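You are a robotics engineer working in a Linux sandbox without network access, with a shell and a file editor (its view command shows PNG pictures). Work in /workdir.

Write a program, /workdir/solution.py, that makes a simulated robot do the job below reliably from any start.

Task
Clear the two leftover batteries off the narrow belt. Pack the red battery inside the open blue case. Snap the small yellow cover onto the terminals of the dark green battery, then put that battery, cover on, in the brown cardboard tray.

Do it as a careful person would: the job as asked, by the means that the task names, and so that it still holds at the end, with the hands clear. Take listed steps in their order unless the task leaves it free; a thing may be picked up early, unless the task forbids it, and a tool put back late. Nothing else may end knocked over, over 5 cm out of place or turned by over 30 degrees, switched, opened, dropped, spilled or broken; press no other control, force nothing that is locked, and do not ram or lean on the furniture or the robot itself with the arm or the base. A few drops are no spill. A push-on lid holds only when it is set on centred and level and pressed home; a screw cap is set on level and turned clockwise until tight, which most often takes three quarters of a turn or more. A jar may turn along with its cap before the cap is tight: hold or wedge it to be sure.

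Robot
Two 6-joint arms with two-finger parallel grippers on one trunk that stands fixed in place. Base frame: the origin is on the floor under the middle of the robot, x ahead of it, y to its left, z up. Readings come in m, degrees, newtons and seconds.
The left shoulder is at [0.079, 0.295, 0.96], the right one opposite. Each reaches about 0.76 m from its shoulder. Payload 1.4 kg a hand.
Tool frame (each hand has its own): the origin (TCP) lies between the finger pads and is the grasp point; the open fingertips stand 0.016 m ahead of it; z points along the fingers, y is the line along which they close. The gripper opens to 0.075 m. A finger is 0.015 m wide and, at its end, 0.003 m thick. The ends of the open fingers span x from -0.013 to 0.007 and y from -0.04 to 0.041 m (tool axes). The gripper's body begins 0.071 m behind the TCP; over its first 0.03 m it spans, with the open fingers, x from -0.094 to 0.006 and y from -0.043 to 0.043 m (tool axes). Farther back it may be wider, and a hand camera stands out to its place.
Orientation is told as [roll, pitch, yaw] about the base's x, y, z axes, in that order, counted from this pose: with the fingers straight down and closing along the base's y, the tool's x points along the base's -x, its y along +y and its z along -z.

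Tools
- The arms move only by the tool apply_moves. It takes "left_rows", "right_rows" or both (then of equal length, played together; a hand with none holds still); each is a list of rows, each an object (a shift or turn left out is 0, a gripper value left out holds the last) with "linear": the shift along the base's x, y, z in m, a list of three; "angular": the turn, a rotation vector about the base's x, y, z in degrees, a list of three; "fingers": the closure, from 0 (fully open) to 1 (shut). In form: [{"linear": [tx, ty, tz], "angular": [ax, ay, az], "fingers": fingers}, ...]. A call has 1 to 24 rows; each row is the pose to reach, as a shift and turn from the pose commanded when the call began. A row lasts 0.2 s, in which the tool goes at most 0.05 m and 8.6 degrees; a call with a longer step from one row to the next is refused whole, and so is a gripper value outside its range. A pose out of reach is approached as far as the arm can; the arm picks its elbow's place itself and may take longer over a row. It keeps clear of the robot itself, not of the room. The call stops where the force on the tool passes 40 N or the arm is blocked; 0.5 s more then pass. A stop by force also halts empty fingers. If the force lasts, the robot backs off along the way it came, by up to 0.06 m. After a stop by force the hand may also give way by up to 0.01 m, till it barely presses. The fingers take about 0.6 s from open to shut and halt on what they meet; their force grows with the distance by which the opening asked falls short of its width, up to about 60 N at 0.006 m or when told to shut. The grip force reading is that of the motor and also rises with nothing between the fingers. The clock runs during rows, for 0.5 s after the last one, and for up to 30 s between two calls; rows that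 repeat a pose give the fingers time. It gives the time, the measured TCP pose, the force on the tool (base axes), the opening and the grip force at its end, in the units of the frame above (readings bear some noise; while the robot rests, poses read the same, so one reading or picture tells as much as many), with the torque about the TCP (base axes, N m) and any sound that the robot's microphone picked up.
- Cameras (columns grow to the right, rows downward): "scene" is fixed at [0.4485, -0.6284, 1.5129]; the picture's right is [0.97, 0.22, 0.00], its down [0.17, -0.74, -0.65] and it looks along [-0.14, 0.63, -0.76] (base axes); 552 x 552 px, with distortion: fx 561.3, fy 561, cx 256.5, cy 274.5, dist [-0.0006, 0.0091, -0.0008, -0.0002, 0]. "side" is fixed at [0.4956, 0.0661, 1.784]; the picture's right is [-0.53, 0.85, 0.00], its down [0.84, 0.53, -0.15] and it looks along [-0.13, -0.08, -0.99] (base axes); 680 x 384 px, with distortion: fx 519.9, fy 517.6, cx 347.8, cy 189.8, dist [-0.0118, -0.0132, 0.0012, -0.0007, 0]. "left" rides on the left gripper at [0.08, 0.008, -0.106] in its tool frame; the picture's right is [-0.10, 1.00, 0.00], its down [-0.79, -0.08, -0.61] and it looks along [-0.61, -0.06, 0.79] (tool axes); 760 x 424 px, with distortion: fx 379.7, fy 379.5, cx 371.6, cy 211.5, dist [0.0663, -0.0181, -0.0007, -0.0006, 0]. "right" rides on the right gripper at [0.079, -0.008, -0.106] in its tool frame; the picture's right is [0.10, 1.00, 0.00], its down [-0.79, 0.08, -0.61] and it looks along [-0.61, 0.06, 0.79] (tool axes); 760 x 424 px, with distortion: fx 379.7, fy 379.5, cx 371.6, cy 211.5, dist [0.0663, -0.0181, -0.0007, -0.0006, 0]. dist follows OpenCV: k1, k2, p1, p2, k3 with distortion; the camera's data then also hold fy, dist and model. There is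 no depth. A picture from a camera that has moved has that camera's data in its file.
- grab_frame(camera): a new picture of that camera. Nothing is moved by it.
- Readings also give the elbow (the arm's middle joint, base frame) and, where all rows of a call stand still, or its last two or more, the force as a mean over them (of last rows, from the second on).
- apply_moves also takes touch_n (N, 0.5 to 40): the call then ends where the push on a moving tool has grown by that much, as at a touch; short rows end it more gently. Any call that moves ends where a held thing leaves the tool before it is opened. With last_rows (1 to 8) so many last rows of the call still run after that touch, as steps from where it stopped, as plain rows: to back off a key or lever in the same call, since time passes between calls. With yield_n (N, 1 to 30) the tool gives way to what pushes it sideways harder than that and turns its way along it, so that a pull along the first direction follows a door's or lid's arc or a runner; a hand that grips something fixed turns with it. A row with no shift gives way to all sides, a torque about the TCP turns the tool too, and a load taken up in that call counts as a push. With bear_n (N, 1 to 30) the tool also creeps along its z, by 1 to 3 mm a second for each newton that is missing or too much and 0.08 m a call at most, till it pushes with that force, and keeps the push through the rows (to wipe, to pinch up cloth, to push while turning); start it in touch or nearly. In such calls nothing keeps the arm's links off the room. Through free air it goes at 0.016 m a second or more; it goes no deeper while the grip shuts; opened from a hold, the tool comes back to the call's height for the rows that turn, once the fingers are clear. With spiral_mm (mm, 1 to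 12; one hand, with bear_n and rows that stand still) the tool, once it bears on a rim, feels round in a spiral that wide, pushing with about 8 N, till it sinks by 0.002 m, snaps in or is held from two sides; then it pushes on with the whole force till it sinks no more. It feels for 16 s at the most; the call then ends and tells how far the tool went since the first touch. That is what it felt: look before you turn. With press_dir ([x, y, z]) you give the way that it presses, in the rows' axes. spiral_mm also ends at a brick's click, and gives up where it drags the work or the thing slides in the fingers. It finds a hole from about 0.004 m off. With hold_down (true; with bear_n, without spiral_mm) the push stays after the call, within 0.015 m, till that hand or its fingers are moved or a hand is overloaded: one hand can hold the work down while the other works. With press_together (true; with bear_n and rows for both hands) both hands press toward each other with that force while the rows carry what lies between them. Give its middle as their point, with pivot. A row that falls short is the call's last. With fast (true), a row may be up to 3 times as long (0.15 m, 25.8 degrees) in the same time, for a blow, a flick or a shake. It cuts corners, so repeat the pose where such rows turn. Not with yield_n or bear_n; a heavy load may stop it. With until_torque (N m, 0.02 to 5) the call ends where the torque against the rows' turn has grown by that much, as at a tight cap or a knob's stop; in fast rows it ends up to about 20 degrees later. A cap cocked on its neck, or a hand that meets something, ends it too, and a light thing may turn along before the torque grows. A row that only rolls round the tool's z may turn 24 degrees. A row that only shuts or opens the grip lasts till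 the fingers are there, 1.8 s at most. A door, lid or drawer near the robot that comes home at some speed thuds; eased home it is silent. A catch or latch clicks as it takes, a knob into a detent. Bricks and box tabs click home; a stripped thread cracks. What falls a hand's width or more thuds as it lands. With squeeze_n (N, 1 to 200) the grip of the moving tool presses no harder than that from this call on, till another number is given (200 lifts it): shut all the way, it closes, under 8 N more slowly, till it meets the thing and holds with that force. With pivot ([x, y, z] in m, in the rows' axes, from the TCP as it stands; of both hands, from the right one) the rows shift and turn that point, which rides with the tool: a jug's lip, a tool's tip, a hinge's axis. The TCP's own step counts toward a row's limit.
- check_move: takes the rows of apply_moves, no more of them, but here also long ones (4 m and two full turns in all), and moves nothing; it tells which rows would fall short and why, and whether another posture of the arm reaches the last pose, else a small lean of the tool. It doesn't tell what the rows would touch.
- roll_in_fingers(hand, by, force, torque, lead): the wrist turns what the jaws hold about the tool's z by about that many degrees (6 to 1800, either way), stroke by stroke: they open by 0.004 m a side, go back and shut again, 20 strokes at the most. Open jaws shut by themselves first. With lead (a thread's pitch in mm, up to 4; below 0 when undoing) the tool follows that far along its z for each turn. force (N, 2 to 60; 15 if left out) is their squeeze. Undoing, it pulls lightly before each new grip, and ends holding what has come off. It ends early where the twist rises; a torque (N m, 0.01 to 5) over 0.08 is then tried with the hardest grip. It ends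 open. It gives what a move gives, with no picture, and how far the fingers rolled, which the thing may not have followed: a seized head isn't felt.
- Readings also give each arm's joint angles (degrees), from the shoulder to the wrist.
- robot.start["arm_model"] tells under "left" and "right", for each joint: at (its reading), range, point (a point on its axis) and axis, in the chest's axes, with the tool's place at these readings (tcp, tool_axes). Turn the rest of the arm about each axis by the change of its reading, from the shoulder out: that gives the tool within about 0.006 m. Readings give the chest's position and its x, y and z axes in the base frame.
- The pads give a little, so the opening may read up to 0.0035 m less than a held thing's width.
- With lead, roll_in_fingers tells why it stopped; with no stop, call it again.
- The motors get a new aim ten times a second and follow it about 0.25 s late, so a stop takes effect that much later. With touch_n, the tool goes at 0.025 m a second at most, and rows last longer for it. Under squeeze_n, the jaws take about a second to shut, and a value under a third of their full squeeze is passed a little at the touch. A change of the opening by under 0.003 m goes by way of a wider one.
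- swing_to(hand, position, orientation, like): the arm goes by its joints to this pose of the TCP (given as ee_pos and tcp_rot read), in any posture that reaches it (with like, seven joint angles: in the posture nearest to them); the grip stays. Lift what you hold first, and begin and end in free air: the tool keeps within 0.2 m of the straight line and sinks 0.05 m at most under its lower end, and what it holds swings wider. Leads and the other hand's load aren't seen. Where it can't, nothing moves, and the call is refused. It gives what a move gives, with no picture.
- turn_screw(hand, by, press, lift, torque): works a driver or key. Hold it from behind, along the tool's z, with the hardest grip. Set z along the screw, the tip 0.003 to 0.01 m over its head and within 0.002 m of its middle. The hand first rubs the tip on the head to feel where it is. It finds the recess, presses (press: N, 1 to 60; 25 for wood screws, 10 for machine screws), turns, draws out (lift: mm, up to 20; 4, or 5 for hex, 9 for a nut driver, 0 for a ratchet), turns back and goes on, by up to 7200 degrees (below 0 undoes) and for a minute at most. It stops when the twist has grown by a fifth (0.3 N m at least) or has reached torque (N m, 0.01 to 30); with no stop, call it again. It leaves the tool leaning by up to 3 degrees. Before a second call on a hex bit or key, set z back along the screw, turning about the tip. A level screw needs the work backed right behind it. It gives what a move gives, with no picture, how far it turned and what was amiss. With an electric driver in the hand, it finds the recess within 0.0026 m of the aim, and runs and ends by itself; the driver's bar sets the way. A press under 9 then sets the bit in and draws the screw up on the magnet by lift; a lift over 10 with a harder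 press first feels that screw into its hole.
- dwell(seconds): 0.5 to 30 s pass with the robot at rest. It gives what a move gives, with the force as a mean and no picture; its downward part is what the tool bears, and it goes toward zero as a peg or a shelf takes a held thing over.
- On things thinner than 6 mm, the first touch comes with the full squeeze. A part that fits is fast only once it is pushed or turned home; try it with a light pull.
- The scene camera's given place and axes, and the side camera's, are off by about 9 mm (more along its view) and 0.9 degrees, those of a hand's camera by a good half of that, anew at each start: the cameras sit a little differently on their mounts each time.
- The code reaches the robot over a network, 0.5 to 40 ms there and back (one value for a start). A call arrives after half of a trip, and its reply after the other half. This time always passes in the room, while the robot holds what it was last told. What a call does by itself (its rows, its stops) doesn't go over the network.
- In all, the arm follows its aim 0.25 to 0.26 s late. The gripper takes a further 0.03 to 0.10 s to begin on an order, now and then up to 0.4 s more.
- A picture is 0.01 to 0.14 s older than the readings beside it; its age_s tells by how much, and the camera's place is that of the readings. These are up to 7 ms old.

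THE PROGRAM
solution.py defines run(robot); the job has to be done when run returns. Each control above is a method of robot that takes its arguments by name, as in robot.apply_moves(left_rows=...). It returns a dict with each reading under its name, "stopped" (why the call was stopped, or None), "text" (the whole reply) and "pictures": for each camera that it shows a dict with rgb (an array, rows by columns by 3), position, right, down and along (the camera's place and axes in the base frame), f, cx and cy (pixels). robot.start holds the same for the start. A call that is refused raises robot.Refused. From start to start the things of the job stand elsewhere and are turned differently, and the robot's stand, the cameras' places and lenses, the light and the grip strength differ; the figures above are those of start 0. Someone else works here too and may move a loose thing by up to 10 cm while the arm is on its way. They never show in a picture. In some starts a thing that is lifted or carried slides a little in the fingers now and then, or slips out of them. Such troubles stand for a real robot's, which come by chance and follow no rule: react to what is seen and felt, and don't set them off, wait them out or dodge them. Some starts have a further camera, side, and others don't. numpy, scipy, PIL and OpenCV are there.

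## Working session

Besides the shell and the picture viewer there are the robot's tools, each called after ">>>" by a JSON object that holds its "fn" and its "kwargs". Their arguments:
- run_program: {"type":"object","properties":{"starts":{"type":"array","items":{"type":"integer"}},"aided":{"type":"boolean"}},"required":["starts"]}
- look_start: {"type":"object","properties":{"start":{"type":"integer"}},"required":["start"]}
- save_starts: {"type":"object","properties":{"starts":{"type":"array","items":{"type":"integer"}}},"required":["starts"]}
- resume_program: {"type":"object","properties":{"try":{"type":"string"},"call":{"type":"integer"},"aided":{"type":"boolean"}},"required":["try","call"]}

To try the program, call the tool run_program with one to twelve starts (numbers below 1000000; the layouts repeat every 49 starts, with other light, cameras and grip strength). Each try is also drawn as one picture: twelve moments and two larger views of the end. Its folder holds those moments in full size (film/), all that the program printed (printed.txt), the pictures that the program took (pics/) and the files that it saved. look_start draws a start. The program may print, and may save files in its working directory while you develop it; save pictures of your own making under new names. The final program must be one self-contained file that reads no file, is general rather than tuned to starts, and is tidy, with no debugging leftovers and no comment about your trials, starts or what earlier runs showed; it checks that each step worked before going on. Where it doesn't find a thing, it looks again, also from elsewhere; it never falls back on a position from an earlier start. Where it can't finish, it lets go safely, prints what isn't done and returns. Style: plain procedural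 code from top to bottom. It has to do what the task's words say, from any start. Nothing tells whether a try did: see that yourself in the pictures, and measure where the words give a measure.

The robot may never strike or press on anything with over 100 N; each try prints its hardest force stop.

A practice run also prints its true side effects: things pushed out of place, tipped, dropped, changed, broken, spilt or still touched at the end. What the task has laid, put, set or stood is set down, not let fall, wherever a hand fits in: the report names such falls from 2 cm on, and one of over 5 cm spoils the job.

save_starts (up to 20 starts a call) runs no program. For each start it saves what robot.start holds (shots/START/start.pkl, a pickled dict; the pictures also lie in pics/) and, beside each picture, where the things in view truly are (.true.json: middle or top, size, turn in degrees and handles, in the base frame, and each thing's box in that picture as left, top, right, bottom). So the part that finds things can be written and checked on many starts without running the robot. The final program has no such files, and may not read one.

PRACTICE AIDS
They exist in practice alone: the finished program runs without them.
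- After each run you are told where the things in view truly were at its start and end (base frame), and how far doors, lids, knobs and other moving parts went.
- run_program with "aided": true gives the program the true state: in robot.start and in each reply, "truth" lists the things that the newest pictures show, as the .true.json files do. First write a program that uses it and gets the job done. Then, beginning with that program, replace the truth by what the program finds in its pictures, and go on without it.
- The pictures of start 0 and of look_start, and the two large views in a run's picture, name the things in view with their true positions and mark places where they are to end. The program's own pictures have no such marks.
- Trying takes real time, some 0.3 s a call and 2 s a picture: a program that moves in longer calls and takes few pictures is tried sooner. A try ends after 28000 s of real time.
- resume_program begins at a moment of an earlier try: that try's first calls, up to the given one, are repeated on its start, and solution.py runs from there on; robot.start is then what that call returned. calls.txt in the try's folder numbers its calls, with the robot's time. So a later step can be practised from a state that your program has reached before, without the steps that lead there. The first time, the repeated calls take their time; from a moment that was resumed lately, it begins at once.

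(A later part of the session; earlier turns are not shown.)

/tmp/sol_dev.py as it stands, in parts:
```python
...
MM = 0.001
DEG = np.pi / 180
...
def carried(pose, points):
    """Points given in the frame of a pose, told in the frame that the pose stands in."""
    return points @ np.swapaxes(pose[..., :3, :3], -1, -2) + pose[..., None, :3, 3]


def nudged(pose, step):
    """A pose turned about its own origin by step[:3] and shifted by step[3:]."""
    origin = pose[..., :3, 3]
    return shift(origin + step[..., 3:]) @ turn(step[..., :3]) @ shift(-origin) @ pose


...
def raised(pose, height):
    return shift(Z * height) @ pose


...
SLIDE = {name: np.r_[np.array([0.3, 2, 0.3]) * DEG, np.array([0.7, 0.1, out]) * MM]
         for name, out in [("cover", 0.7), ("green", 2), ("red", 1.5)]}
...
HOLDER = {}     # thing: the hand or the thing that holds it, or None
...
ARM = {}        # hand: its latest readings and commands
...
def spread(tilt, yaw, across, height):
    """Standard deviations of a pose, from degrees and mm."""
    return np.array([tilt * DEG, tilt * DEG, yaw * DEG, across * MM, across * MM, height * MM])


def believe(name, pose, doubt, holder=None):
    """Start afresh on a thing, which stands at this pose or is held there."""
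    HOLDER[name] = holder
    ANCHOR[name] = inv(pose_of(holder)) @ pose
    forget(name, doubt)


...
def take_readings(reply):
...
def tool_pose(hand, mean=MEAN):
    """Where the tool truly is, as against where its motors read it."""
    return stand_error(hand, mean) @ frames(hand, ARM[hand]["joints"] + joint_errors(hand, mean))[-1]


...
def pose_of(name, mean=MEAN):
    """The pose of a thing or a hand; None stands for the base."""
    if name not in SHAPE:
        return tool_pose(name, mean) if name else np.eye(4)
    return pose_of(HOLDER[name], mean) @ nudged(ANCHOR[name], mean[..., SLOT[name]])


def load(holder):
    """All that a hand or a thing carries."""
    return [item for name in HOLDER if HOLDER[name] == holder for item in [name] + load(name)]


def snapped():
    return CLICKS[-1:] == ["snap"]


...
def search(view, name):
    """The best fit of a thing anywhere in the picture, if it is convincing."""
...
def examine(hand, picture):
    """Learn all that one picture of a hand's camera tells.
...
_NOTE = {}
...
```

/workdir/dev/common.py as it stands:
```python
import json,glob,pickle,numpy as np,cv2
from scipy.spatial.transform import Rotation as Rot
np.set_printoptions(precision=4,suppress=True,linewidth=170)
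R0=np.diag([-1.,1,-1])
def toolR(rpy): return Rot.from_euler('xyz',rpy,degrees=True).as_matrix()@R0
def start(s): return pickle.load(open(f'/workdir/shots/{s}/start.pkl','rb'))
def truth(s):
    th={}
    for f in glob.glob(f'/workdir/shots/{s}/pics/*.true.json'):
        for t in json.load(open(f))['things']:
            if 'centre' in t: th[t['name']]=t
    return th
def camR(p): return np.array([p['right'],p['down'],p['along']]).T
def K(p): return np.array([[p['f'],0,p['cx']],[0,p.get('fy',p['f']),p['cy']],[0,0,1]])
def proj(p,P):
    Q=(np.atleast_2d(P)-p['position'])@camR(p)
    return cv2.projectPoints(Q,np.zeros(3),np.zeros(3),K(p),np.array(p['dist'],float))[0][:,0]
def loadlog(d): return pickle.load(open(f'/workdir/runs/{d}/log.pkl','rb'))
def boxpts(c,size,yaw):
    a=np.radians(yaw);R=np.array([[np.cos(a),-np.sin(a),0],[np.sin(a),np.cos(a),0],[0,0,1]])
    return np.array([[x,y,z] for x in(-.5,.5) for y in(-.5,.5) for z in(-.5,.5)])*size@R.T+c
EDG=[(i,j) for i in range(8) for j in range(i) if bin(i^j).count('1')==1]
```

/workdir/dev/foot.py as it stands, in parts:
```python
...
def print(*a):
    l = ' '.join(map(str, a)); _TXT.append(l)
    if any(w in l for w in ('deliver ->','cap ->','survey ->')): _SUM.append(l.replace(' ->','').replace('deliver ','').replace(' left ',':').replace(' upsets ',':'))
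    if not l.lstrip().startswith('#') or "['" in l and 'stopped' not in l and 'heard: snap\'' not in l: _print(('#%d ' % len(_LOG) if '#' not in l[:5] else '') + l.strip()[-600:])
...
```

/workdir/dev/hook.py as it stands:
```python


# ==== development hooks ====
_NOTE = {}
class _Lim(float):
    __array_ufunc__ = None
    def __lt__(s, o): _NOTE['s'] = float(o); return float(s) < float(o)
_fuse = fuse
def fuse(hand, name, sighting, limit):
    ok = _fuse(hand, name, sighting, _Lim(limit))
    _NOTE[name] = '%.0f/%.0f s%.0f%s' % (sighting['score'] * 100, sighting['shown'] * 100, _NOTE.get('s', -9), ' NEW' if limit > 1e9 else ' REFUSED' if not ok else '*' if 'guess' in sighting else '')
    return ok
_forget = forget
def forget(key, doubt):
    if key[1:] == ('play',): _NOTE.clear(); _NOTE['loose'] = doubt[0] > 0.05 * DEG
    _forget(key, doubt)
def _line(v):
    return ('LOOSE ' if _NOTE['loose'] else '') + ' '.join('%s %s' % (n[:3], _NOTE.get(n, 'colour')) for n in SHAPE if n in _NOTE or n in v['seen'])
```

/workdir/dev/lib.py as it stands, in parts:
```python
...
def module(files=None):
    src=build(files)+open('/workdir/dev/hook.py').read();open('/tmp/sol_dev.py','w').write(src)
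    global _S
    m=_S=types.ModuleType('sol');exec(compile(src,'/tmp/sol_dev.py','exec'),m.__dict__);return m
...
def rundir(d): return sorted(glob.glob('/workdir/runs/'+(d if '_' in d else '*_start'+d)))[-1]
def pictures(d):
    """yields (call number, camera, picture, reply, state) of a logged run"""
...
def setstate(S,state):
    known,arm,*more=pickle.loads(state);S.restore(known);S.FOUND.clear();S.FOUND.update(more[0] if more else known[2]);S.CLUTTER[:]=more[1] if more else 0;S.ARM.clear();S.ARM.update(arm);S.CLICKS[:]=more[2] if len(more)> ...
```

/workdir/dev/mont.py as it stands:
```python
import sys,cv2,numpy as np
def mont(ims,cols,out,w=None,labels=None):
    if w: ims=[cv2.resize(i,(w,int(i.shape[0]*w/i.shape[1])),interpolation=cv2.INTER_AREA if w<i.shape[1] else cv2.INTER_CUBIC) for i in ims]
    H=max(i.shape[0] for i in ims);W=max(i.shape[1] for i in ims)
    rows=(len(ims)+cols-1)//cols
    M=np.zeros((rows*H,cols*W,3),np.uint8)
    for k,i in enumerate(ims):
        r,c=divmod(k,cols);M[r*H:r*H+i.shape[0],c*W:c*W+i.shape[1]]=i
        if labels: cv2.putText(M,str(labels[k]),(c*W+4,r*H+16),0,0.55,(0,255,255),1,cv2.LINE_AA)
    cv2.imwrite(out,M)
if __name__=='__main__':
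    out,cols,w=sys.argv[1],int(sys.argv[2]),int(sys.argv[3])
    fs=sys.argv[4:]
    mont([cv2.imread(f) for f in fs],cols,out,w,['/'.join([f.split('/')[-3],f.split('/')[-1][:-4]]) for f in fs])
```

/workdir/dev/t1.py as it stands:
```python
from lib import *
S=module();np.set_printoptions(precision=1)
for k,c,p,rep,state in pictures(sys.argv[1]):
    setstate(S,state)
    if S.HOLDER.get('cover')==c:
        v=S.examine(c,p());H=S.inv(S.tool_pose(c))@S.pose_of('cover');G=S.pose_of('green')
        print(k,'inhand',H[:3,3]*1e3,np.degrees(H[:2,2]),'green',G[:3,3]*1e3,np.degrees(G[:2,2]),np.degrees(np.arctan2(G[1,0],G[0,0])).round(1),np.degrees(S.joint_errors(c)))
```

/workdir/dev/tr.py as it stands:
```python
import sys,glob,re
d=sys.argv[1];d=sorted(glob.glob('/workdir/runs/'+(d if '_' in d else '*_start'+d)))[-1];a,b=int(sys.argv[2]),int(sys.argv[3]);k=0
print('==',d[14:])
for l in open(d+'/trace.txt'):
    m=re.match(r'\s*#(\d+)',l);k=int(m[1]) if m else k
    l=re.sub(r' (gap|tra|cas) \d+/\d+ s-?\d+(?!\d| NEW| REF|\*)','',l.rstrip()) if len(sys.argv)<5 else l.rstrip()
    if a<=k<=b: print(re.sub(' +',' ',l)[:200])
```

```bash
cd /workdir/dev; cat lib.py; ls ../runs | tail -30; grep -n "best_grip -> cover" ../runs/019_start32/trace.txt | head; python3 - <<'E'
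import glob,re
for d in sorted(glob.glob('/workdir/runs/01[789]_*')):
    L=open(d+'/trace.txt').read().split('\n');st=0;out=[]
    for l in L:
        if 'best_grip -> cover' in l: g=l.split()[-1]; h=l.split()[5];st=1
        elif st==1 and 'touch_down' in l: out.append(h[0]+g[:-1]+' pick '+re.search(r'\[.*\]',l)[0]);st=2
        elif st==2 and 'touch_down' in l: out.append(re.search(r'\[.*\]',l)[0])
        elif st==2 and 'heard' in l: out.append('S' if 'snap' in l else 'P')
        elif 'cap ->' in l or 'Setback' in l: st=0
    print(d[14:],re.sub(' +',' ',' '.join(out)))
E
```

```text
import sys,types,glob,time
from common import *
from mont import mont
def build(files=None):
    return ''.join(open(f).read() for f in sorted(glob.glob('/workdir/src/[a-z]_*.py')) if files is None or f.split('/')[-1][0] in files)
def module(files=None):
    src=build(files)+open('/workdir/dev/hook.py').read();open('/tmp/sol_dev.py','w').write(src)
    global _S
    m=_S=types.ModuleType('sol');exec(compile(src,'/tmp/sol_dev.py','exec'),m.__dict__);return m
NAMES={'terminal cover':'cover','used battery':'green','block battery':'red','battery case':'case','shipping tray':'tray'}
def draw(S,view,im,P):
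    for n in S.ANCHOR:
        T=S.expected(view['hand'],n)[0]
        if n!='gap' and T[2,3]>.03:
            for part in S.SHAPE[n]:
                h=cv2.convexHull(S.project(view,S.carried(T,part)).astype(np.float32))[:,0]
                cv2.polylines(im,[np.array([P(a) for a in h],np.int32)],True,(0,255,0) if n in view['seen'] else (255,0,255),1,cv2.LINE_AA,4)
    return im
def overlay(S,view,rgb,z=1,box=True):
    im=cv2.resize(np.ascontiguousarray(rgb[:,:,::-1]),None,fx=z,fy=z,interpolation=cv2.INTER_CUBIC)
    return draw(S,view,im,lambda a:tuple(int(x) for x in np.clip(((a+.5)*z-.5)*16,-1e6,1e6)))
def line(view): return _S._line(view)
def zoom(S,view,rgb,n,r=None,out=300):
    if n not in S.ANCHOR: return None
    T=S.expected(view['hand'],n)[0];u=S.project(view,T[:3,3])
    if not(0<u[0]<760 and 0<u[1]<424) or T[2,3]<.04: return None
    r=r or (.02 if n=='cover' else .036)*380/T[2,3];z=out/2/r
    A=np.array([[z,0,out/2-z*u[0]],[0,z,out/2-z*u[1]]]);im=cv2.warpAffine(np.ascontiguousarray(rgb[:,:,::-1]),A,(out,out),flags=cv2.INTER_CUBIC)
    return draw(S,view,im,lambda a:tuple(int(x) for x in np.clip((A@np.r_[a,1])*16,-1e6,1e6)))
def rundir(d): return sorted(glob.glob('/workdir/runs/'+(d if '_' in d else '*_start'+d)))[-1]
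def pictures(d):
    """yields (call number, camera, picture, reply, state) of a logged run"""
    d=rundir(d);st,L=pickle.load(open(d+'/log.pkl','rb'))
    fs=[f for f in sorted(glob.glob(d+'/pics/*.png'),key=lambda f:int(f.split('/')[-1].split('_')[0])) if not f.split('/')[-1].startswith('000_')]
    G=[(k+1,x) for k,x in enumerate(L) if x[0]=='grab_frame']
    fs=fs[len(fs)-len(G):]
    for f,(k,x) in zip(fs,G):
        c=x[1]['camera'];assert c in f
        yield k,c,(lambda f=f,x=x,c=c:dict(x[2]['pictures'][c],rgb=cv2.imread(f)[:,:,::-1].copy())),x[2],x[3]
def setstate(S,state):
    known,arm,*more=pickle.loads(state);S.restore(known);S.FOUND.clear();S.FOUND.update(more[0] if more else known[2]);S.CLUTTER[:]=more[1] if more else 0;S.ARM.clear();S.ARM.update(arm);S.CLICKS[:]=more[2] if len(more)>2 else ['snap']*(S.HOLDER.get('cover')=='green')
016_start12
016_start13
016_start15
016_start17
016_start36
016_start7
017_start11
017_start14
017_start16
017_start18
017_start19
017_start20
017_start21
017_start7
018_start22
018_start23
018_start24
018_start25
018_start27
018_start28
018_start29
018_start30
019_start31
019_start32
019_start33
019_start34
019_start35
019_start37
019_start38
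019_start39
27:#43 best_grip -> cover 1.5 left w3 (0.430 -0.054 0.757 h-90 t20)
29:#46 best_grip -> cover 0.6 left w3 (0.430 -0.053 0.758 h-90 t20)
87:#196 best_grip -> cover 0.4 left w3 (0.452 0.031 0.758 h-34 t11)
017_start11 rt15 pick [-2.8 -1.6 -0.3] S [ 0.7 0.9 -0.2]
017_start14 rt5 pick [-1.3 -0.5 0.5] S [ 0.9 0.9 -1. ]
017_start16 rt20 pick [-0.8 -0.6 0.4] S [ 0.2 0.2 -0.9]
017_start18 lt15 pick [-1.7 1.1 -0.6] S [ 0.9 -0.2 0.1]
017_start19 lt20 pick [-2. 1.4 -0.1] S [ 0.3 -0.4 -1.2]
017_start20 lt25 pick [-2.2 1.7 0.1] S [ 1.4 -1. -1.3]
017_start21 rt10 pick [0.7 1. 0.8] [ 0.7 0.1 -0.7] S [-0.8 0.5 -4.9]
017_start7 rt-11 pick [0.8 0.5 1.6] S [0.7 0.6 0.4]
018_start22 lt20 pick [-2.1 1.9 -1. ] S [ 1.1 -0.6 -0.4]
018_start23 rt10 pick [-2.2 -1.1 1. ] S [ 0.2 0.3 -1.8]
018_start24 lt26 pick [-0.3 0.8 -2. ] S [ 1.7 -1.6 -2.2]
018_start25 lt40 pick [-2.5 0.2 -0.1] [ 1. -0.8 1.5] lt37 pick [-3.7 0.9 0.8] S [-0.3 -2.8 -1. ]
018_start27 rt15 pick [-0.6 0.2 -0. ] S [ 0.1 -0.2 -1.8]
018_start28 rt15 pick [-0.9 -0.7 0.4] rt21 pick [1. 0.2 0.3] S [ 1.1 0.7 -0.3]
018_start29 lt35 pick [-2.6 1.9 0.7] S [ 2.1 -1.9 -1.5]
018_start30 rt-10 pick [0.2 0.7 0.2] S [ 0.6 -0.3 0.8]
019_start31 lt31 pick [ 1. -0.7 0.7] S [ 1.5 -0.6 -1.3]
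019_start32 lt20 pick [-0.4 0.9 -0.4] [ 0.5 0.3 -1. ] [ 0.3 -0.3 -1. ] [ 0.3 -0.2 -1. ] [ 1. -0.8 -0.8] lt11 pick [-0.2 0.1 -0. ] S [ 0.3 -0.1 -0.6]
019_start33 rt-0 pick [-0.4 0.5 0.5] S [ 0.9 0.3 -2. ]
019_start34 rt19 pick [-1.9 -1.6 0.8] S [ 0.5 0.7 -1.6]
019_start35 rt14 pick [-0.4 0.1 0.1] S [ 2.2 1.9 -2.2]
019_start37 lt46 pick [ 2. -1.3 0.3] S [-0.2 -0.4 -0.4]
019_start38 lt25 pick [-1. 2.5 0.1] S [ 0.4 -0.5 -1. ]
019_start39 lt36 pick [ 0.3 1.4 -0.7] S [ 0.8 -0.5 -1.1]
```

```bash
cd /workdir/dev; export OMP_NUM_THREADS=1; python3 tr.py 019_start32 40 125; python3 t1.py 019_start32 | head -12; python3 t1.py 017_start21
```

```text
== 019_start32
 #43 l [-0.2 -1.2 0.2] red 86/100 s0
#43 deliver -> red left 2
#43 best_grip -> cover 1.5 left w3 (0.430 -0.054 0.757 h-90 t20)
 #46 l [-0.4 -0.5 -1. ] cov 94/100 s4
#46 best_grip -> cover 0.6 left w3 (0.430 -0.053 0.758 h-90 t20)
#49 lower_to -> [-1.6 0.4 1.4] tilt 0.4 lag 1.0 Fz 2.3
 #50 l [ 0.1 -0.3 -0.5] cov 93/100 s3
#53 lower_to -> [ 0.1 -0.2 -1. ] tilt 0.3 lag 1.0 Fz 0.8
 #54 l [ 0.2 -0.1 0.3] cov 93/78 s1
#55 lower_to -> [0.3 0.1 0. ] tilt 0.3 lag 0.9 Fz 1.7
#63 touch_down -> [-0.4 0.9 -0.4] tilt 0.8 lag 1.6 Fz 3.7
#65 grasp -> opening 1.9
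 #67 l [ 0. 0.3 -0.2] cov 85/55 s4
#67 best_goal -> (0.431 0.140 0.805 h-81 t16)
 #69 l [ 0.5 -1.2 0.4] gre 91/75 s6 cov 81/55 s1
#69 best_goal -> (0.431 0.141 0.805 h-80 t15)
#74 lower_to -> [0.4 0.6 0.2] tilt 0.3 lag 0.5 Fz 1.1
 #75 l [-0.1 0.9 -0. ] gre 85/79 s2 cov 88/55 s1
#78 lower_to -> [ 0.8 -0.5 0.8] tilt 0.5 lag 0.5 Fz 0.7
 #79 l [-0.2 -0.3 0. ] gre 85/72 s1 cov 90/53 s1
#91 lower_to -> [ 0. -0.5 -1.1] tilt 0.4 lag 0.5 Fz 1.4
#96 touch_down -> [ 0.5 0.3 -1. ] tilt 1.1 lag 1.2 Fz 3.9
 #101 l [0.1 0.2 0. ] gre 97/81 s0 cov 90/53 s0
#101 best_goal -> (0.432 0.142 0.805 h-79 t15)
 #103 l [-0.1 -0.4 0.1] gre 88/86 s3 cov 85/55 s0
#103 best_goal -> (0.432 0.142 0.805 h-79 t14)
#106 lower_to -> [-1. 1.1 -0.7] tilt 0.4 lag 0.7 Fz 1.2
 #107 l [ 0.4 0.6 -0. ] gre 91/76 s1 cov 91/55 s0
#109 lower_to -> [-0.7 0. 1.3] tilt 0.4 lag 0.5 Fz 1.3
 #110 l [-0.2 -0.2 -0. ] gre 86/71 s0 cov 91/55 s0
#113 lower_to -> [-0.1 -0.4 0.2] tilt 0.7 lag 0.7 Fz 1.7
#120 touch_down -> [ 0.3 -0.3 -1. ] tilt 1.1 lag 1.2 Fz 3.8
 #125 l [ 0.1 0. -0. ] gre 97/80 s0 cov 91/54 s0
#125 best_goal -> (0.432 0.142 0.805 h-79 t15)
67 inhand [ 3.   0.1 17.8] [-18.   -0.1] green [432.3 139.2 759.2] [-0.9 -2.1] -80.4 [-0.1 -0.3  0.2 -3.5 -0.4  2. ]
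69 inhand [ 2.6 -0.  18.4] [-16.9  -0.1] green [432.7 139.9 759.2] [-0.9 -1.9] -80.2 [-0.3 -0.5  0.2 -3.7 -0.7  1.9]
75 inhand [ 2.5  0.  18.5] [-16.6   0. ] green [432.6 140.  759.2] [-0.8 -1.7] -80.2 [ 0.  -0.7  0.4 -3.7 -0.5  1.8]
79 inhand [ 2.3 -0.1 19. ] [-15.7   0.1] green [432.7 140.1 759.2] [-0.8 -1.6] -80.2 [-0.1 -0.8  0.5 -3.8 -0.5  1.8]
101 inhand [ 2.2 -0.1 19. ] [-15.9   0.1] green [433.1 139.7 759.2] [-0.7 -1.6] -79.5 [-0.3 -0.8  0.5 -3.8 -0.4  1.9]
103 inhand [ 2.1 -0.1 19. ] [-15.    0.1] green [433.  140.2 759.1] [-0.7 -1.2] -79.4 [-0.2 -0.7  0.4 -3.9 -0.5  1.8]
107 inhand [ 2.  -0.1 19.1] [-14.6   0.2] green [432.9 140.  759.1] [-0.6 -1.1] -79.6 [ 0.  -0.7  0.5 -3.8 -0.5  1.8]
110 inhand [ 2.  -0.1 19.1] [-14.5   0.2] green [432.9 140.  759.2] [-0.6 -1.1] -79.6 [ 0.1 -0.7  0.5 -3.8 -0.5  1.9]
125 inhand [ 2.2 -0.1 18.8] [-15.3   0.3] green [432.9 139.9 759.2] [-0.4 -1.1] -79.7 [-0.2 -0.7  0.5 -3.9 -0.5  1.9]
127 inhand [ 2.1 -0.1 18.9] [-14.2   0.3] green [433.1 140.  759.1] [-0.5 -0.5] -79.2 [-0.2 -0.7  0.4 -3.8 -0.4  1.9]
131 inhand [ 2.3 -0.1 18.9] [-15.1   0.3] green [433.  139.9 759.2] [-0.5 -0.5] -79.3 [-0.  -0.7  0.4 -3.8 -0.5  1.9]
134 inhand [ 2.1 -0.1 19. ] [-14.5   0.3] green [433.1 140.  759.2] [-0.4 -0.5] -79.2 [-0.  -0.7  0.5 -3.9 -0.5  1.9]
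66 inhand [ 4.5  0.1 17.8] [-9.1 -0.6] green [462.7 -94.9 759. ] [ 0.3 -0.7] -76.1 [-0.4  0.6  0.5  2.  -0.6  1.6]
68 inhand [ 4.2  0.2 18.5] [-8.9 -0.9] green [462.7 -94.7 759. ] [ 0.3 -0.8] -76.1 [-0.   0.5  0.2  2.3 -0.4  1.5]
71 inhand [ 4.   0.2 19.1] [-8.7 -1.1] green [462.6 -95.4 759. ] [ 0.2 -0.7] -76.3 [-0.   0.6  0.3  2.3 -0.5  1.3]
74 inhand [ 3.8  0.3 19.5] [-9.  -0.8] green [462.6 -95.4 759. ] [ 0.2 -0.7] -76.3 [-0.   0.6  0.3  2.3 -0.5  1.4]
92 inhand [ 3.5  0.3 20.3] [-8.8 -1. ] green [462.7 -95.5 759. ] [-0.  -0.6] -76.4 [-0.3  0.7  0.4  2.3 -0.5  1.3]
94 inhand [ 3.5  0.3 20.1] [-9.9 -1. ] green [462.7 -95.5 759. ] [-0.2 -0.8] -76.3 [-0.3  0.6  0.3  2.4 -0.4  1.3]
99 inhand [ 3.6  0.3 20.4] [-10.1  -1.2] green [462.9 -95.9 759. ] [-0.2 -0.9] -76.3 [-0.1  0.6  0.3  2.4 -0.5  1.4]
102 inhand [ 3.5  0.3 20.6] [-10.3  -0.7] green [462.8 -95.8 759. ] [-0.2 -0.8] -76.4 [-0.   0.6  0.3  2.4 -0.6  1.4]
```

```bash
cd /workdir/dev; cat rp.py; cat t5.py; cat v.py
```

```text
# offline replay of a logged run's pictures up to the first grasp: rp.py RUN [n...]
from lib import *
def replay(S,d,want=(),upto=999,quiet=False,seed=0):
    st,L=pickle.load(open(rundir(d)+'/log.pkl','rb'));P={k:p for k,c,p,_,_ in pictures(d)};ims={};out=[]
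    S.MEAN[:]=0;S.COVARIANCE[:]=0;S.begin(st)
    if seed:
        rng=np.random.default_rng(seed*100+int(d.split('t')[-1]))
        for h in S.HANDS: S.MEAN[S.SLOT[h,'offset']]=rng.normal(0,np.radians(1.5),6)
    def ex(k,h,p):
        c0=S.tool_pose(h);v=S.examine(h,p);out.append(v)
        if not quiet: print(k,h[0],(S.difference(S.tool_pose(h),c0)[3:]*1e3).round(1),line(v))
        if k in want: ims[k]=overlay(S,v,p['rgb'])
    for h in S.HANDS: ex(h[0],h,st['pictures'][h])
    for k,(n,kw,r,_) in enumerate(L,1):
        if k>upto: break
        if n=='grab_frame': ex(str(k),kw['camera'],P[k]())
        else:
            S.take_readings(r)
            if max(r['left_grasp_force'],r['right_grasp_force'])>20: break
    return ims,out
if __name__=='__main__':
    S=module();want=sys.argv[3:];ims,_=replay(S,sys.argv[1].split(":")[0],want,int(sys.argv[2]),seed=int((sys.argv[1]+":0").split(":")[1]))
    for h in S.HANDS: print(h,np.degrees(S.joint_errors(h)).round(1))
    print({n:S.pose_of(n)[:2,3].round(3).tolist() for n in S.ANCHOR})
    if want: mont([ims[w] for w in want],2,'m.png',None,want)
from lib import *
import os
S=module();np.set_printoptions(precision=2)
G=[]
for d in sorted(glob.glob('/workdir/runs/01[678]_*')):
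    d=os.path.basename(d);g=[];free=None
    for k,c,p,rep,state in pictures(d):
        setstate(S,state)
        if S.HOLDER.get('cover')==c and len(g)<4: g.append((k,c,p,state))
        elif not g and c in S.HANDS: free=(free[-1:] if free else [])+[(k,c,p,state)]
    if len(g)==4: G.append((d,free[:1]+g))
MIX=[S.RIM['cover'],((0,1,-1),.25,1e-4),((0,1,-1),.0,1e-4),((0,1,-1),-.15,1e-4)]
R={m:[] for m in MIX}
for d,g in G:
    rows={m:[] for m in MIX};p0=None
    for i,(k,c,p,state) in enumerate(g):
        setstate(S,state);v=S.prepare(c,p());v['clear']=S.past_the_hand(v);v['camera']=S.camera_pose(c);v['patches']=S.patches(v,'cover')
        if i<2: p0=S.expected(c,'cover')[0]
        D=np.diag(np.r_[np.full(3,np.radians(1.5)),np.full(3,1.5e-3)]**2)
        for m in MIX:
            S.DARK_RIM['cover']=m
            s=S.fit(v,'cover',p0,D,8)
            rows[m].append(np.r_[S.project(v,s['pose'][:3,3]),S.norm(s['pose'][:3,3])*1e3,s['score']] if s else np.full(4,np.nan))
    for m in MIX: R[m].append(rows[m])
pickle.dump(([d for d,_ in G],R),open('/tmp/mix.pkl','wb'))
A0=np.array(R[MIX[0]])
for m in MIX:
    A=np.array(R[m]);D=A[:,2:,:3]-A[:,1:2,:3]
    print(m,'score',np.nanmean(A[...,3],0),'min',np.nanmin(A[...,3]).round(2),'\n   held drift mean',np.nanmean(D,(0,1)),'rms',np.sqrt(np.nanmean(D**2,(0,1))),'max',np.nanmax(abs(D),(0,1)),'belt bias',np.nanmedian((A-A0)[:,0,:3],0),np.nanstd((A-A0)[:,0,:3],0))
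# v.py RUN n1 n2 ... : overlays; c12/g12/r12 zooms
from lib import *
import os
if os.path.exists('/workdir/dev/m.png'): os.remove('/workdir/dev/m.png')
S=module();want=sys.argv[2:];ims={};N=dict(c='cover',g='green',r='red')
for k,c,p,rep,state in pictures(sys.argv[1]):
    ws=[w for w in want if w.lstrip('cgrt')==str(k)]
    if not ws or c not in S.HANDS: continue
    setstate(S,state);p=p();v=S.examine(c,p);print(k,c,line(v))
    for w in ws:
        if w[0]=='t': ims[w]=overlay(S,v,p['rgb'],3)[240:690,900:1350]
        else: ims[w]=zoom(S,v,p['rgb'],N[w[0]],out=370) if w[0] in N else overlay(S,v,p['rgb'])
want=[w for w in want if ims.get(w) is not None]
mont([ims[w] for w in want],min(len(want),1520//ims[want[0]].shape[1]),'/workdir/dev/m.png',None,want)
```

```bash
cd /workdir/dev; export OMP_NUM_THREADS=1; cat > sn.py <<'E'
# replay from cover pick to first contact on the battery with variants of the in-hand handling
from lib import *
import os
S=module();np.set_printoptions(precision=1,suppress=True);MM=S.MM;DEG=S.DEG
def variant(d,contact,prior,slide):
    st,L=pickle.load(open(rundir(d)+'/log.pkl','rb'));P={k:(c,p,state) for k,c,p,_,state in pictures(d)}
    ks=sorted(P);first=None
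    snap=[k for k,x in enumerate(L,1) if 'snap' in str(x[2].get('heard'))]
    if not snap: return
    for i,k in enumerate(ks):
        setstate(S,P[k][2])
        if S.HOLDER.get('cover') in S.HANDS: first=i;break
    k0=ks[first-1];h,p,state=P[k0];setstate(S,state);S.examine(h,p());S.SLIDE['cover']=slide
    held=False;out={};n=0
    for k in range(k0+1,snap[0]+6):
        name,kw,r,_=L[k-1]
        if name=='grab_frame':
            if 'low' in out and n>=4: break
            a=(S.inv(S.tool_pose(h))@S.pose_of('cover'))[:3,3]
            v=S.examine(h,P[k][1]());n+=1
            b=(S.inv(S.tool_pose(h))@S.pose_of('cover'))[:3,3]
            if n==1: out['first']=(b-a)*1e3;a0=b
            out['drift']=(b-a0)*1e3;out['loose']=out.get('loose',0)+S._NOTE['loose']
        else:
            S.take_readings(r)
            if not held and S.ARM[h]['opening']<4*MM:
                held=True;T=S.pose_of('cover');tool=S.tool_pose(h)
                if contact is not None:
                    T=S.raised(T,S.carried(tool,S.FINGER)[:,2].min()+MM-T[2,3]+contact*MM)
                H=S.inv(tool)@T;across=H[:3,:3]@np.rint(H[1,:3]);H=S.nudged(H,np.r_[np.cross(across,S.Y),-H[1,3]*S.Y])
                S.believe('cover',tool@H,prior,h)
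            elif held and S.ARM[h]['opening']>5*MM: break
            elif n>=4:
                e=(S.pose_of('cover')-S.pose_of('green')@S.SEAT)[:3,3];tool=S.tool_pose(h);f=np.cross(tool[:3,1],S.Z)
                e=np.r_[e@f,e@tool[:3,1],e[2]]*1e3
                if 'low' not in out or e[2]<out['low'][2]: out['low']=e;out['tilt']=-np.degrees(np.arcsin(tool[2,0]))
                out['snap']=S.snapped()
    return out
if __name__=='__main__':
  V=eval(sys.argv[1]);R=[]
  for d in sorted(glob.glob('/workdir/runs/'+(sys.argv[2] if len(sys.argv)>2 else '01[789]_*'))):
    d=os.path.basename(d);row=[variant(d,c,S.spread(*p),np.r_[np.array(s[:3])*DEG,np.array(s[3:])*MM]) for c,p,s in V]
    if not row[0] or 'low' not in row[0]: continue
    print(d,'t%.0f'%row[0]['tilt'],'S' if row[0]['snap'] else '-',' | '.join('%s %s %s L%d'%(o['first'][::2],o['drift'][::2],o['low'],o['loose']) for o in row))
    if row[0]['snap']: R.append([o['low'] for o in row])
  np.set_printoptions(precision=2);print(np.mean(R,0),np.std(R,0))
E
time python3 sn.py "[(None,(1,1,.7,.7),(.3,2,.3,.7,.1,.7)),(0,(1,1,.7,.2),(.3,1,.3,.1,.1,.15)),(None,(1,1,.3,.3),(.3,1,.3,.1,.1,.15))]"
```

```text
017_start11 t12 S [0.  0.9] [-0.7  1.5] [-0.3  0.4 -1.7] L0 | [0.7 0.1] [-0.1  0.2] [-1.9  0.3  0.5] L0 | [0.3 0.2] [-0.1  0.2] [-1.5  0.4 -0.1] L0
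017_start14 t3 S [-0.4  0.6] [-0.8  1.5] [ 0.   0.5 -1.9] L0 | [0.3 0.1] [-0.   0.2] [-1.5  0.4  0.6] L0 | [-0.1  0. ] [-0.1  0.2] [-1.1  0.4 -0.1] L0
017_start16 t18 S [-0.6  0.8] [-0.8  1.1] [-1.2  0.6 -3.1] L0 | [-0.1  0.1] [-0.3  0.3] [-2.7  0.5 -1.7] L0 | [-0.1  0.1] [-0.3  0.4] [-2.7  0.5 -1.9] L0
017_start18 t12 S [-0.1  0.4] [-0.9  1.5] [-0.3  0.3 -1.1] L0 | [0.2 0.1] [-0.1  0.2] [-1.6  0.4  0.4] L0 | [0.  0.1] [-0.1  0.2] [-1.4  0.4  0.2] L0
017_start19 t16 S [-0.5  1.3] [-0.7  1.1] [-0.3 -0.3 -3.3] L0 | [0.3 0.2] [-0.3  0.3] [-2.  -0.1 -1.5] L0 | [0.1 0.2] [-0.3  0.4] [-1.8 -0.1 -1.8] L0
017_start20 t22 S [-1.2  1.4] [-0.9  1.8] [ 1.  -0.7 -2.1] L0 | [-0.1  0.1] [-0.4  0.4] [-1.4 -0.6  0.3] L0 | [-0.3  0. ] [-0.3  0.5] [-1.3 -0.6 -0.1] L0
017_start21 t10 - [0.1 1.2] [-0.7  1.8] [-0.6  0.2 -1.9] L0 | [1.2 0.1] [-0.   0.2] [-2.8  0.   1.2] L0 | [0.5 0.4] [-0.1  0.3] [-2.   0.1  0.1] L0
017_start7 t-10 S [0.7 0.2] [-0.4  0.8] [ 0.4 -0.4 -2.2] L0 | [-0.6 -0. ] [0.9 1.6] [ 0.1 -0.3 -1.6] L1 | [0.5 0.3] [-0.   0.1] [ 0.2 -0.4 -1.7] L0
018_start22 t15 S [-0.4  1.9] [-1.3  1.8] [ 0.6  0.2 -2.2] L0 | [-0.3  0.1] [-0.4  0.3] [-1.4  0.3 -0.4] L0 | [0.3 0.4] [-0.3  0.4] [-1.8  0.4  0.1] L0
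018_start23 t7 S [-0.9  0.4] [-0.3  0.8] [ 0.1  0.2 -2.4] L0 | [0. 0.] [0.  0.2] [-1.2  0.1 -0.5] L0 | [-0.5 -0.2] [0.  0.2] [-0.7  0.1 -1.2] L0
018_start24 t19 S [-0.3  2.1] [-1.8  2.9] [ 2.6 -0.1 -4.2] L0 | [-0.8  0.1] [-0.4  0.4] [ 0.   0.1 -2.2] L0 | [0.5 0.4] [-0.1  0.2] [-1.2 -0.1 -0.9] L0
018_start25 t38 - [0.2 0.8] [-0.5 -0.2] [ 0.7 -0.1 -0.2] L0 | [0.8 0.1] [-0.2  0. ] [-0.2 -0.1 -0.1] L0 | [0.3 0.2] [-0.1 -0. ] [ 0.2 -0.1 -0.3] L0
018_start27 t14 S [-0.2  1.3] [-0.4  0.9] [ 1.2 -0.1 -3.2] L0 | [0.6 0.2] [-0.1  0.2] [-0.3 -0.2 -1.3] L0 | [0.2 0.3] [-0.1  0.3] [ 0.1 -0.2 -1.8] L0
018_start28 t13 - [-0.9  1. ] [-0.8  1.2] [  21.2 -141.2  -23.7] L0 | [0.1 0.1] [-0.4  0.3] [  19.4 -141.2  -21.7] L0 | [-0.3  0. ] [-0.4  0.4] [  19.7 -141.2  -22.2] L0
018_start29 t31 S [-0.1  0.9] [-1.2  1.7] [ 1.3  0.1 -3.5] L0 | [0.8 0.2] [-0.3  0.4] [-1.3  0.2 -2. ] L0 | [0.1 0.3] [-0.2  0.5] [-0.7  0.2 -2.5] L0
018_start30 t-11 S [-0.4  0.1] [-0.3  0.4] [ 0.2  0.  -1.6] L0 | [-0.2  0. ] [-0.1 -0. ] [-0.1 -0.  -0.7] L0 | [-0.2 -0.1] [-0.1 -0. ] [-0.1 -0.  -0.9] L0
019_start31 t27 S [-0.4  1.3] [-1.   2.2] [ 0.8 -0.5 -2.6] L0 | [0.8 0.1] [-0.1  0.2] [-2.5  0.   0.2] L0 | [0.1 0.2] [-0.1  0.3] [-1.9 -0.1 -0.5] L0
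019_start32 t14 - [-0.4  1.6] [-0.7  1.1] [-0.8 -0.2 -1.6] L0 | [0.2 0.1] [-0.3  0.3] [-2.4 -0.   0.2] L0 | [0.2 0.3] [-0.2  0.4] [-2.3 -0.1  0.1] L0
019_start33 t-1 S [-0.2  0.4] [-0.5  1. ] [ 0.5  0.1 -3.4] L0 | [0.3 0.1] [-0.   0.2] [-0.5  0.  -1.6] L0 | [-0.   0.1] [-0.   0.2] [-0.1  0.  -2.2] L0
019_start34 t16 S [-0.1  2.1] [-0.2  1. ] [-1.2  0.2 -3.5] L0 | [1.7 0.2] [-0.3  0.4] [-3.5  0.1 -0.7] L0 | [0.5 0.6] [-0.2  0.5] [-2.4  0.2 -1.8] L0
019_start35 t12 S [-0.4  1.4] [-1.   1.8] [ 2.   1.3 -3.7] L0 | [0.6 0.1] [-0.1  0.2] [-0.3  0.9 -1. ] L0 | [0.2 0.3] [-0.1  0.2] [ 0.1  1.  -1.4] L0
019_start37 t43 S [ 0.8 -0. ] [-1.   1.7] [-0.7 -1.5 -3. ] L0 | [1.2 0.1] [-0.1  0.3] [-2.6 -1.4 -2.5] L0 | [0.5 0.2] [-0.1  0.3] [-2.  -1.4 -2.6] L0
019_start38 t20 S [-0.3  1.2] [-1.5  2.5] [ 0.2 -1.  -2.3] L0 | [0.4 0.1] [-0.2  0.3] [-2.8 -0.7  0.3] L0 | [0.2 0.3] [-0.2  0.3] [-2.5 -0.7  0. ] L0
019_start39 t31 S [0.3 1.8] [-1.5  2.2] [-0.2  0.1 -2.6] L0 | [0.7 0.2] [-0.3  0.5] [-3.3  0.2 -1.1] L0 | [0.6 0.6] [-0.3  0.6] [-3.   0.2 -1. ] L0
[[ 0.33 -0.02 -2.68]
 [-1.53  0.02 -0.83]
 [-1.29 -0.   -1.11]] [[0.94 0.58 0.78]
 [1.09 0.48 0.95]
 [0.96 0.5  0.9 ]]
real	1m4.895s
user	1m4.069s
sys	0m1.416s
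```

```bash
cd /workdir/dev; export OMP_NUM_THREADS=1; python3 - <<'E'
import glob,pickle,os
for d in sorted(glob.glob('/workdir/runs/01[3-7]_*')):
    if not os.path.exists(d+'/log.pkl'): continue
    st,L=pickle.load(open(d+'/log.pkl','rb'))
    n=sum('truth' in x[2] for x in L)
    print(d[14:],len(L),n,sum('snap' in str(x[2].get('heard')) for x in L),end=' | ')
    if n: last=[x for x in L if x[0]=='grab_frame'][-1][2].get('truth')
print(last)
E
```

```text
013_start1 187 187 1 | 013_start7 280 280 0 | 014_start10 36 36 0 | 014_start11 24 24 0 | 014_start12 31 31 0 | 014_start13 27 27 0 | 014_start7 59 59 0 | 014_start9 27 27 0 | 015_start7 378 378 0 | 015_start9 130 130 1 | 016_start10 182 182 1 | 016_start11 194 194 1 | 016_start12 140 140 1 | 016_start13 212 212 1 | 016_start15 167 167 1 | 016_start17 170 170 1 | 016_start36 183 183 1 | 016_start7 314 314 0 | 017_start11 184 0 1 | 017_start14 119 0 1 | 017_start16 426 0 1 | 017_start18 125 0 1 | 017_start19 163 0 1 | 017_start20 120 0 1 | 017_start21 150 0 1 | 017_start7 162 0 1 | [{'name': 'block battery', 'centre': [0.59, 0.182, 0.748], 'size': [0.026, 0.048, 0.017], 'yaw': 71.0, 'tilt': 0, 'foot_top_z': [0.739, 0.756]}, {'name': 'blue battery case', 'top': [0.591, 0.18, 0.738], 'size': [0.12, 0.058], 'yaw': -13.0}, {'name': 'used battery', 'centre': [0.496, -0.061, 0.759], 'size': [0.026, 0.017, 0.048], 'yaw': -60.0, 'tilt': 0, 'foot_top_z': [0.735, 0.783]}, {'name': 'shipping tray', 'top': [0.543, -0.29, 0.74], 'size': [0.188, 0.148], 'yaw': -101.0}, {'name': 'terminal cover', 'centre': [0.52, -0.15, 0.741], 'size': [0.026, 0.014, 0.012], 'yaw': -90.0, 'tilt': 0, 'foot_top_z': [0.735, 0.747]}, {'name': 'shipping tray', 'centre': [0.543, -0.29, 0.771], 'size': [0.2, 0.16, 0.07], 'yaw': -101.0, 'tilt': 0, 'foot_top_z':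 [0.735, 0.806]}, {'name': 'battery case', 'centre': [0.591, 0.18, 0.748], 'size': [0.128, 0.066, 0.026], 'yaw': -13.0, 'tilt': 0, 'foot_top_z': [0.735, 0.761]}, {'name': 'infeed emergency stop', 'centre': [0.424, -0.121, 0.403], 'handles': [[0.42, -0.121, 0.403]], 'moves': 'slides', 'axis': [1.0, 0.0, 0.0], 'now': 0.0, 'shut_open': [0.0, 0.006]}, {'name': 'infeed start button', 'centre': [0.435, -0.068, 0.4], 'moves': 'slides', 'axis': [1.0, 0.0, 0.0], 'now': -0.0, 'shut_open': [0.0, 0.003]}, {'name': 'infeed main switch', 'centre': [0.427, -0.204, 0.387], 'handles': [[0.42, -0.204, 0.387]], 'moves': 'turns', 'axis': [1.0, 0.0, 0.0], 'pivot': [0.438, -0.204, 0.387], 'now': 90.0, 'shut_open': [0.0, 90.0]}, {'name': 'infeed mode selector', 'centre': [0.43, -0.013, 0.395], 'handles': [[0.426, -0.013, 0.395]], 'moves': 'turns', 'axis': [1.0, 0.0, 0.0], 'pivot': [0.439, -0.013, 0.395], 'now': -35.0, 'shut_open': [-35.0, 35.0]}, {'name': 'tape measure', 'centre': [0.75, 0.213, 0.768], 'size': [0.072, 0.032, 0.067], 'yaw': -90.0, 'tilt': 1, 'foot_top_z': [0.735, 0.802]}]
```

```bash
cd /workdir/dev; export OMP_NUM_THREADS=1; python3 - <<'E'
import re
s=open('sn.py').read()
s=s.replace("            if n==1: out['first']","""            T={t['name']:np.array(t['centre']) for t in r.get('truth') or [] if 'centre' in t}
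            if 1<n<5 and 'terminal cover' in T and 'used battery' in T:
                tool=S.tool_pose(h);f=np.cross(tool[:3,1],S.Z);A=np.array([f,tool[:3,1],S.Z])*1e3
                ec=A@(S.pose_of('cover')[:3,3]-T['terminal cover']);eg=A@(S.pose_of('green')[:3,3]-T['used battery'])
                out.setdefault('true',[]).append(ec-eg)
            if n==1: out['first']""")
s=s.replace("    if row[0]['snap']: R.append([o['low'] for o in row])","    if 'true' in row[0]: print('     believed-true',' | '.join(str(np.mean(o['true'],0)) for o in row));R.append([np.mean(o['true'],0) for o in row])\n    elif row[0]['snap']: R.append([o['low'] for o in row])")
open('sn.py','w').write(s)
E
time python3 sn.py "[(None,(1,1,.7,.7),(.3,2,.3,.7,.1,.7)),(0,(1,1,.7,.2),(.3,1,.3,.1,.1,.15)),(None,(1,1,.3,.3),(.3,1,.3,.1,.1,.15))]" '01[56]_*'
```

```text
015_start9 t28 S [0.1 0.4] [-1.3  1.4] [ 1.1  0.  -1.3] L0 | [0.8 0.1] [-0.3  0.3] [-1.   0.2 -0.3] L0 | [0.2 0.2] [-0.2  0.1] [-0.7  0.2 -0.6] L0
     believed-true [ 0.1 -0.   0.1] | [-1.7  0.1  0.9] | [-1.3  0.1  0.6]
016_start10 t13 S [-0.4  0.7] [-0.7  1.4] [-0.5  0.1 -1.6] L0 | [-0.1  0.1] [-0.2  0.2] [-1.7  0.  -0.1] L0 | [-0.1  0.1] [-0.2  0.3] [-1.6  0.  -0.2] L0
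     believed-true [ 0.1 -0.3  0. ] | [-1.  -0.4  1.3] | [-1.  -0.4  1.3]
016_start11 t12 - [0.4 1. ] [-0.4  0.8] [0.7 0.1 2.2] L0 | [0.5 0.1] [-0.1  0.2] [-0.  -0.   3.2] L0 | [0.6 0.4] [-0.1  0.2] [ 0.  -0.   3.3] L0
     believed-true [-2.   0.3  2.9] | [-2.6  0.3  3.7] | [-2.5  0.3  3.8]
016_start12 t19 S [-0.3  1.5] [-0.4  1.1] [ 0.3  0.7 -3.3] L0 | [0.8 0.2] [-0.2  0.3] [-1.4  0.6 -1.3] L0 | [0.2 0.4] [-0.2  0.4] [-0.9  0.6 -1.9] L0
     believed-true [ 1.   0.2 -1.2] | [-1.   0.1  0.9] | [-0.5  0.1  0.3]
016_start13 t13 - [-0.7  1.4] [-0.4  0.6] [  0.9 -94.7 -33. ] L0 | [-0.7  0.1] [-0.3  0.3] [  0.5 -94.8 -32.4] L0 | [-0.1  0.1] [-0.4  0.6] [  0.  -94.8 -31.8] L0
     believed-true [-0.8  0.4 -1.3] | [-1.5  0.3 -0.5] | [-1.9  0.3  0.1]
016_start15 t34 S [-0.3  1. ] [-2.3  4. ] [-1.5  0.4 -3.1] L0 | [0.2 0.1] [-0.2  0.3] [-6.2  0.6 -0.6] L0 | [0.  0.2] [-0.1  0.3] [-6.2  0.7 -0.8] L0
     believed-true [ 0.9 -1.   0.2] | [-2.9 -0.9  2.3] | [-2.9 -0.8  2.1]
016_start17 t28 S [0.5 1.5] [-1.2  2.6] [ 1.8 -0.6 -0.6] L0 | [0.3 0.1] [-0.2  0.4] [-0.7 -0.3  1.2] L0 | [0.6 0.6] [-0.1  0.4] [-0.7 -0.3  1.5] L0
     believed-true [-0.2 -0.1  0.2] | [-2.1  0.1  1.5] | [-2.2  0.1  1.8]
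016_start36 t-1 S [-0.   0.8] [-0.1  0.7] [ 2.  -0.2 -1.8] L0 | [0.5 0.1] [0.1 0.2] [ 1.3 -0.3 -0.4] L0 | [0.3 0.2] [0.1 0.2] [ 1.6 -0.2 -0.9] L0
     believed-true [-0.9  0.5  1.5] | [-1.6  0.4  2.8] | [-1.3  0.5  2.3]
[[-0.23 -0.01  0.3 ]
 [-1.8   0.01  1.6 ]
 [-1.7   0.02  1.54]] [[0.93 0.45 1.28]
 [0.66 0.4  1.22]
 [0.77 0.38 1.15]]
real	0m28.861s
user	0m28.460s
sys	0m0.555s
```

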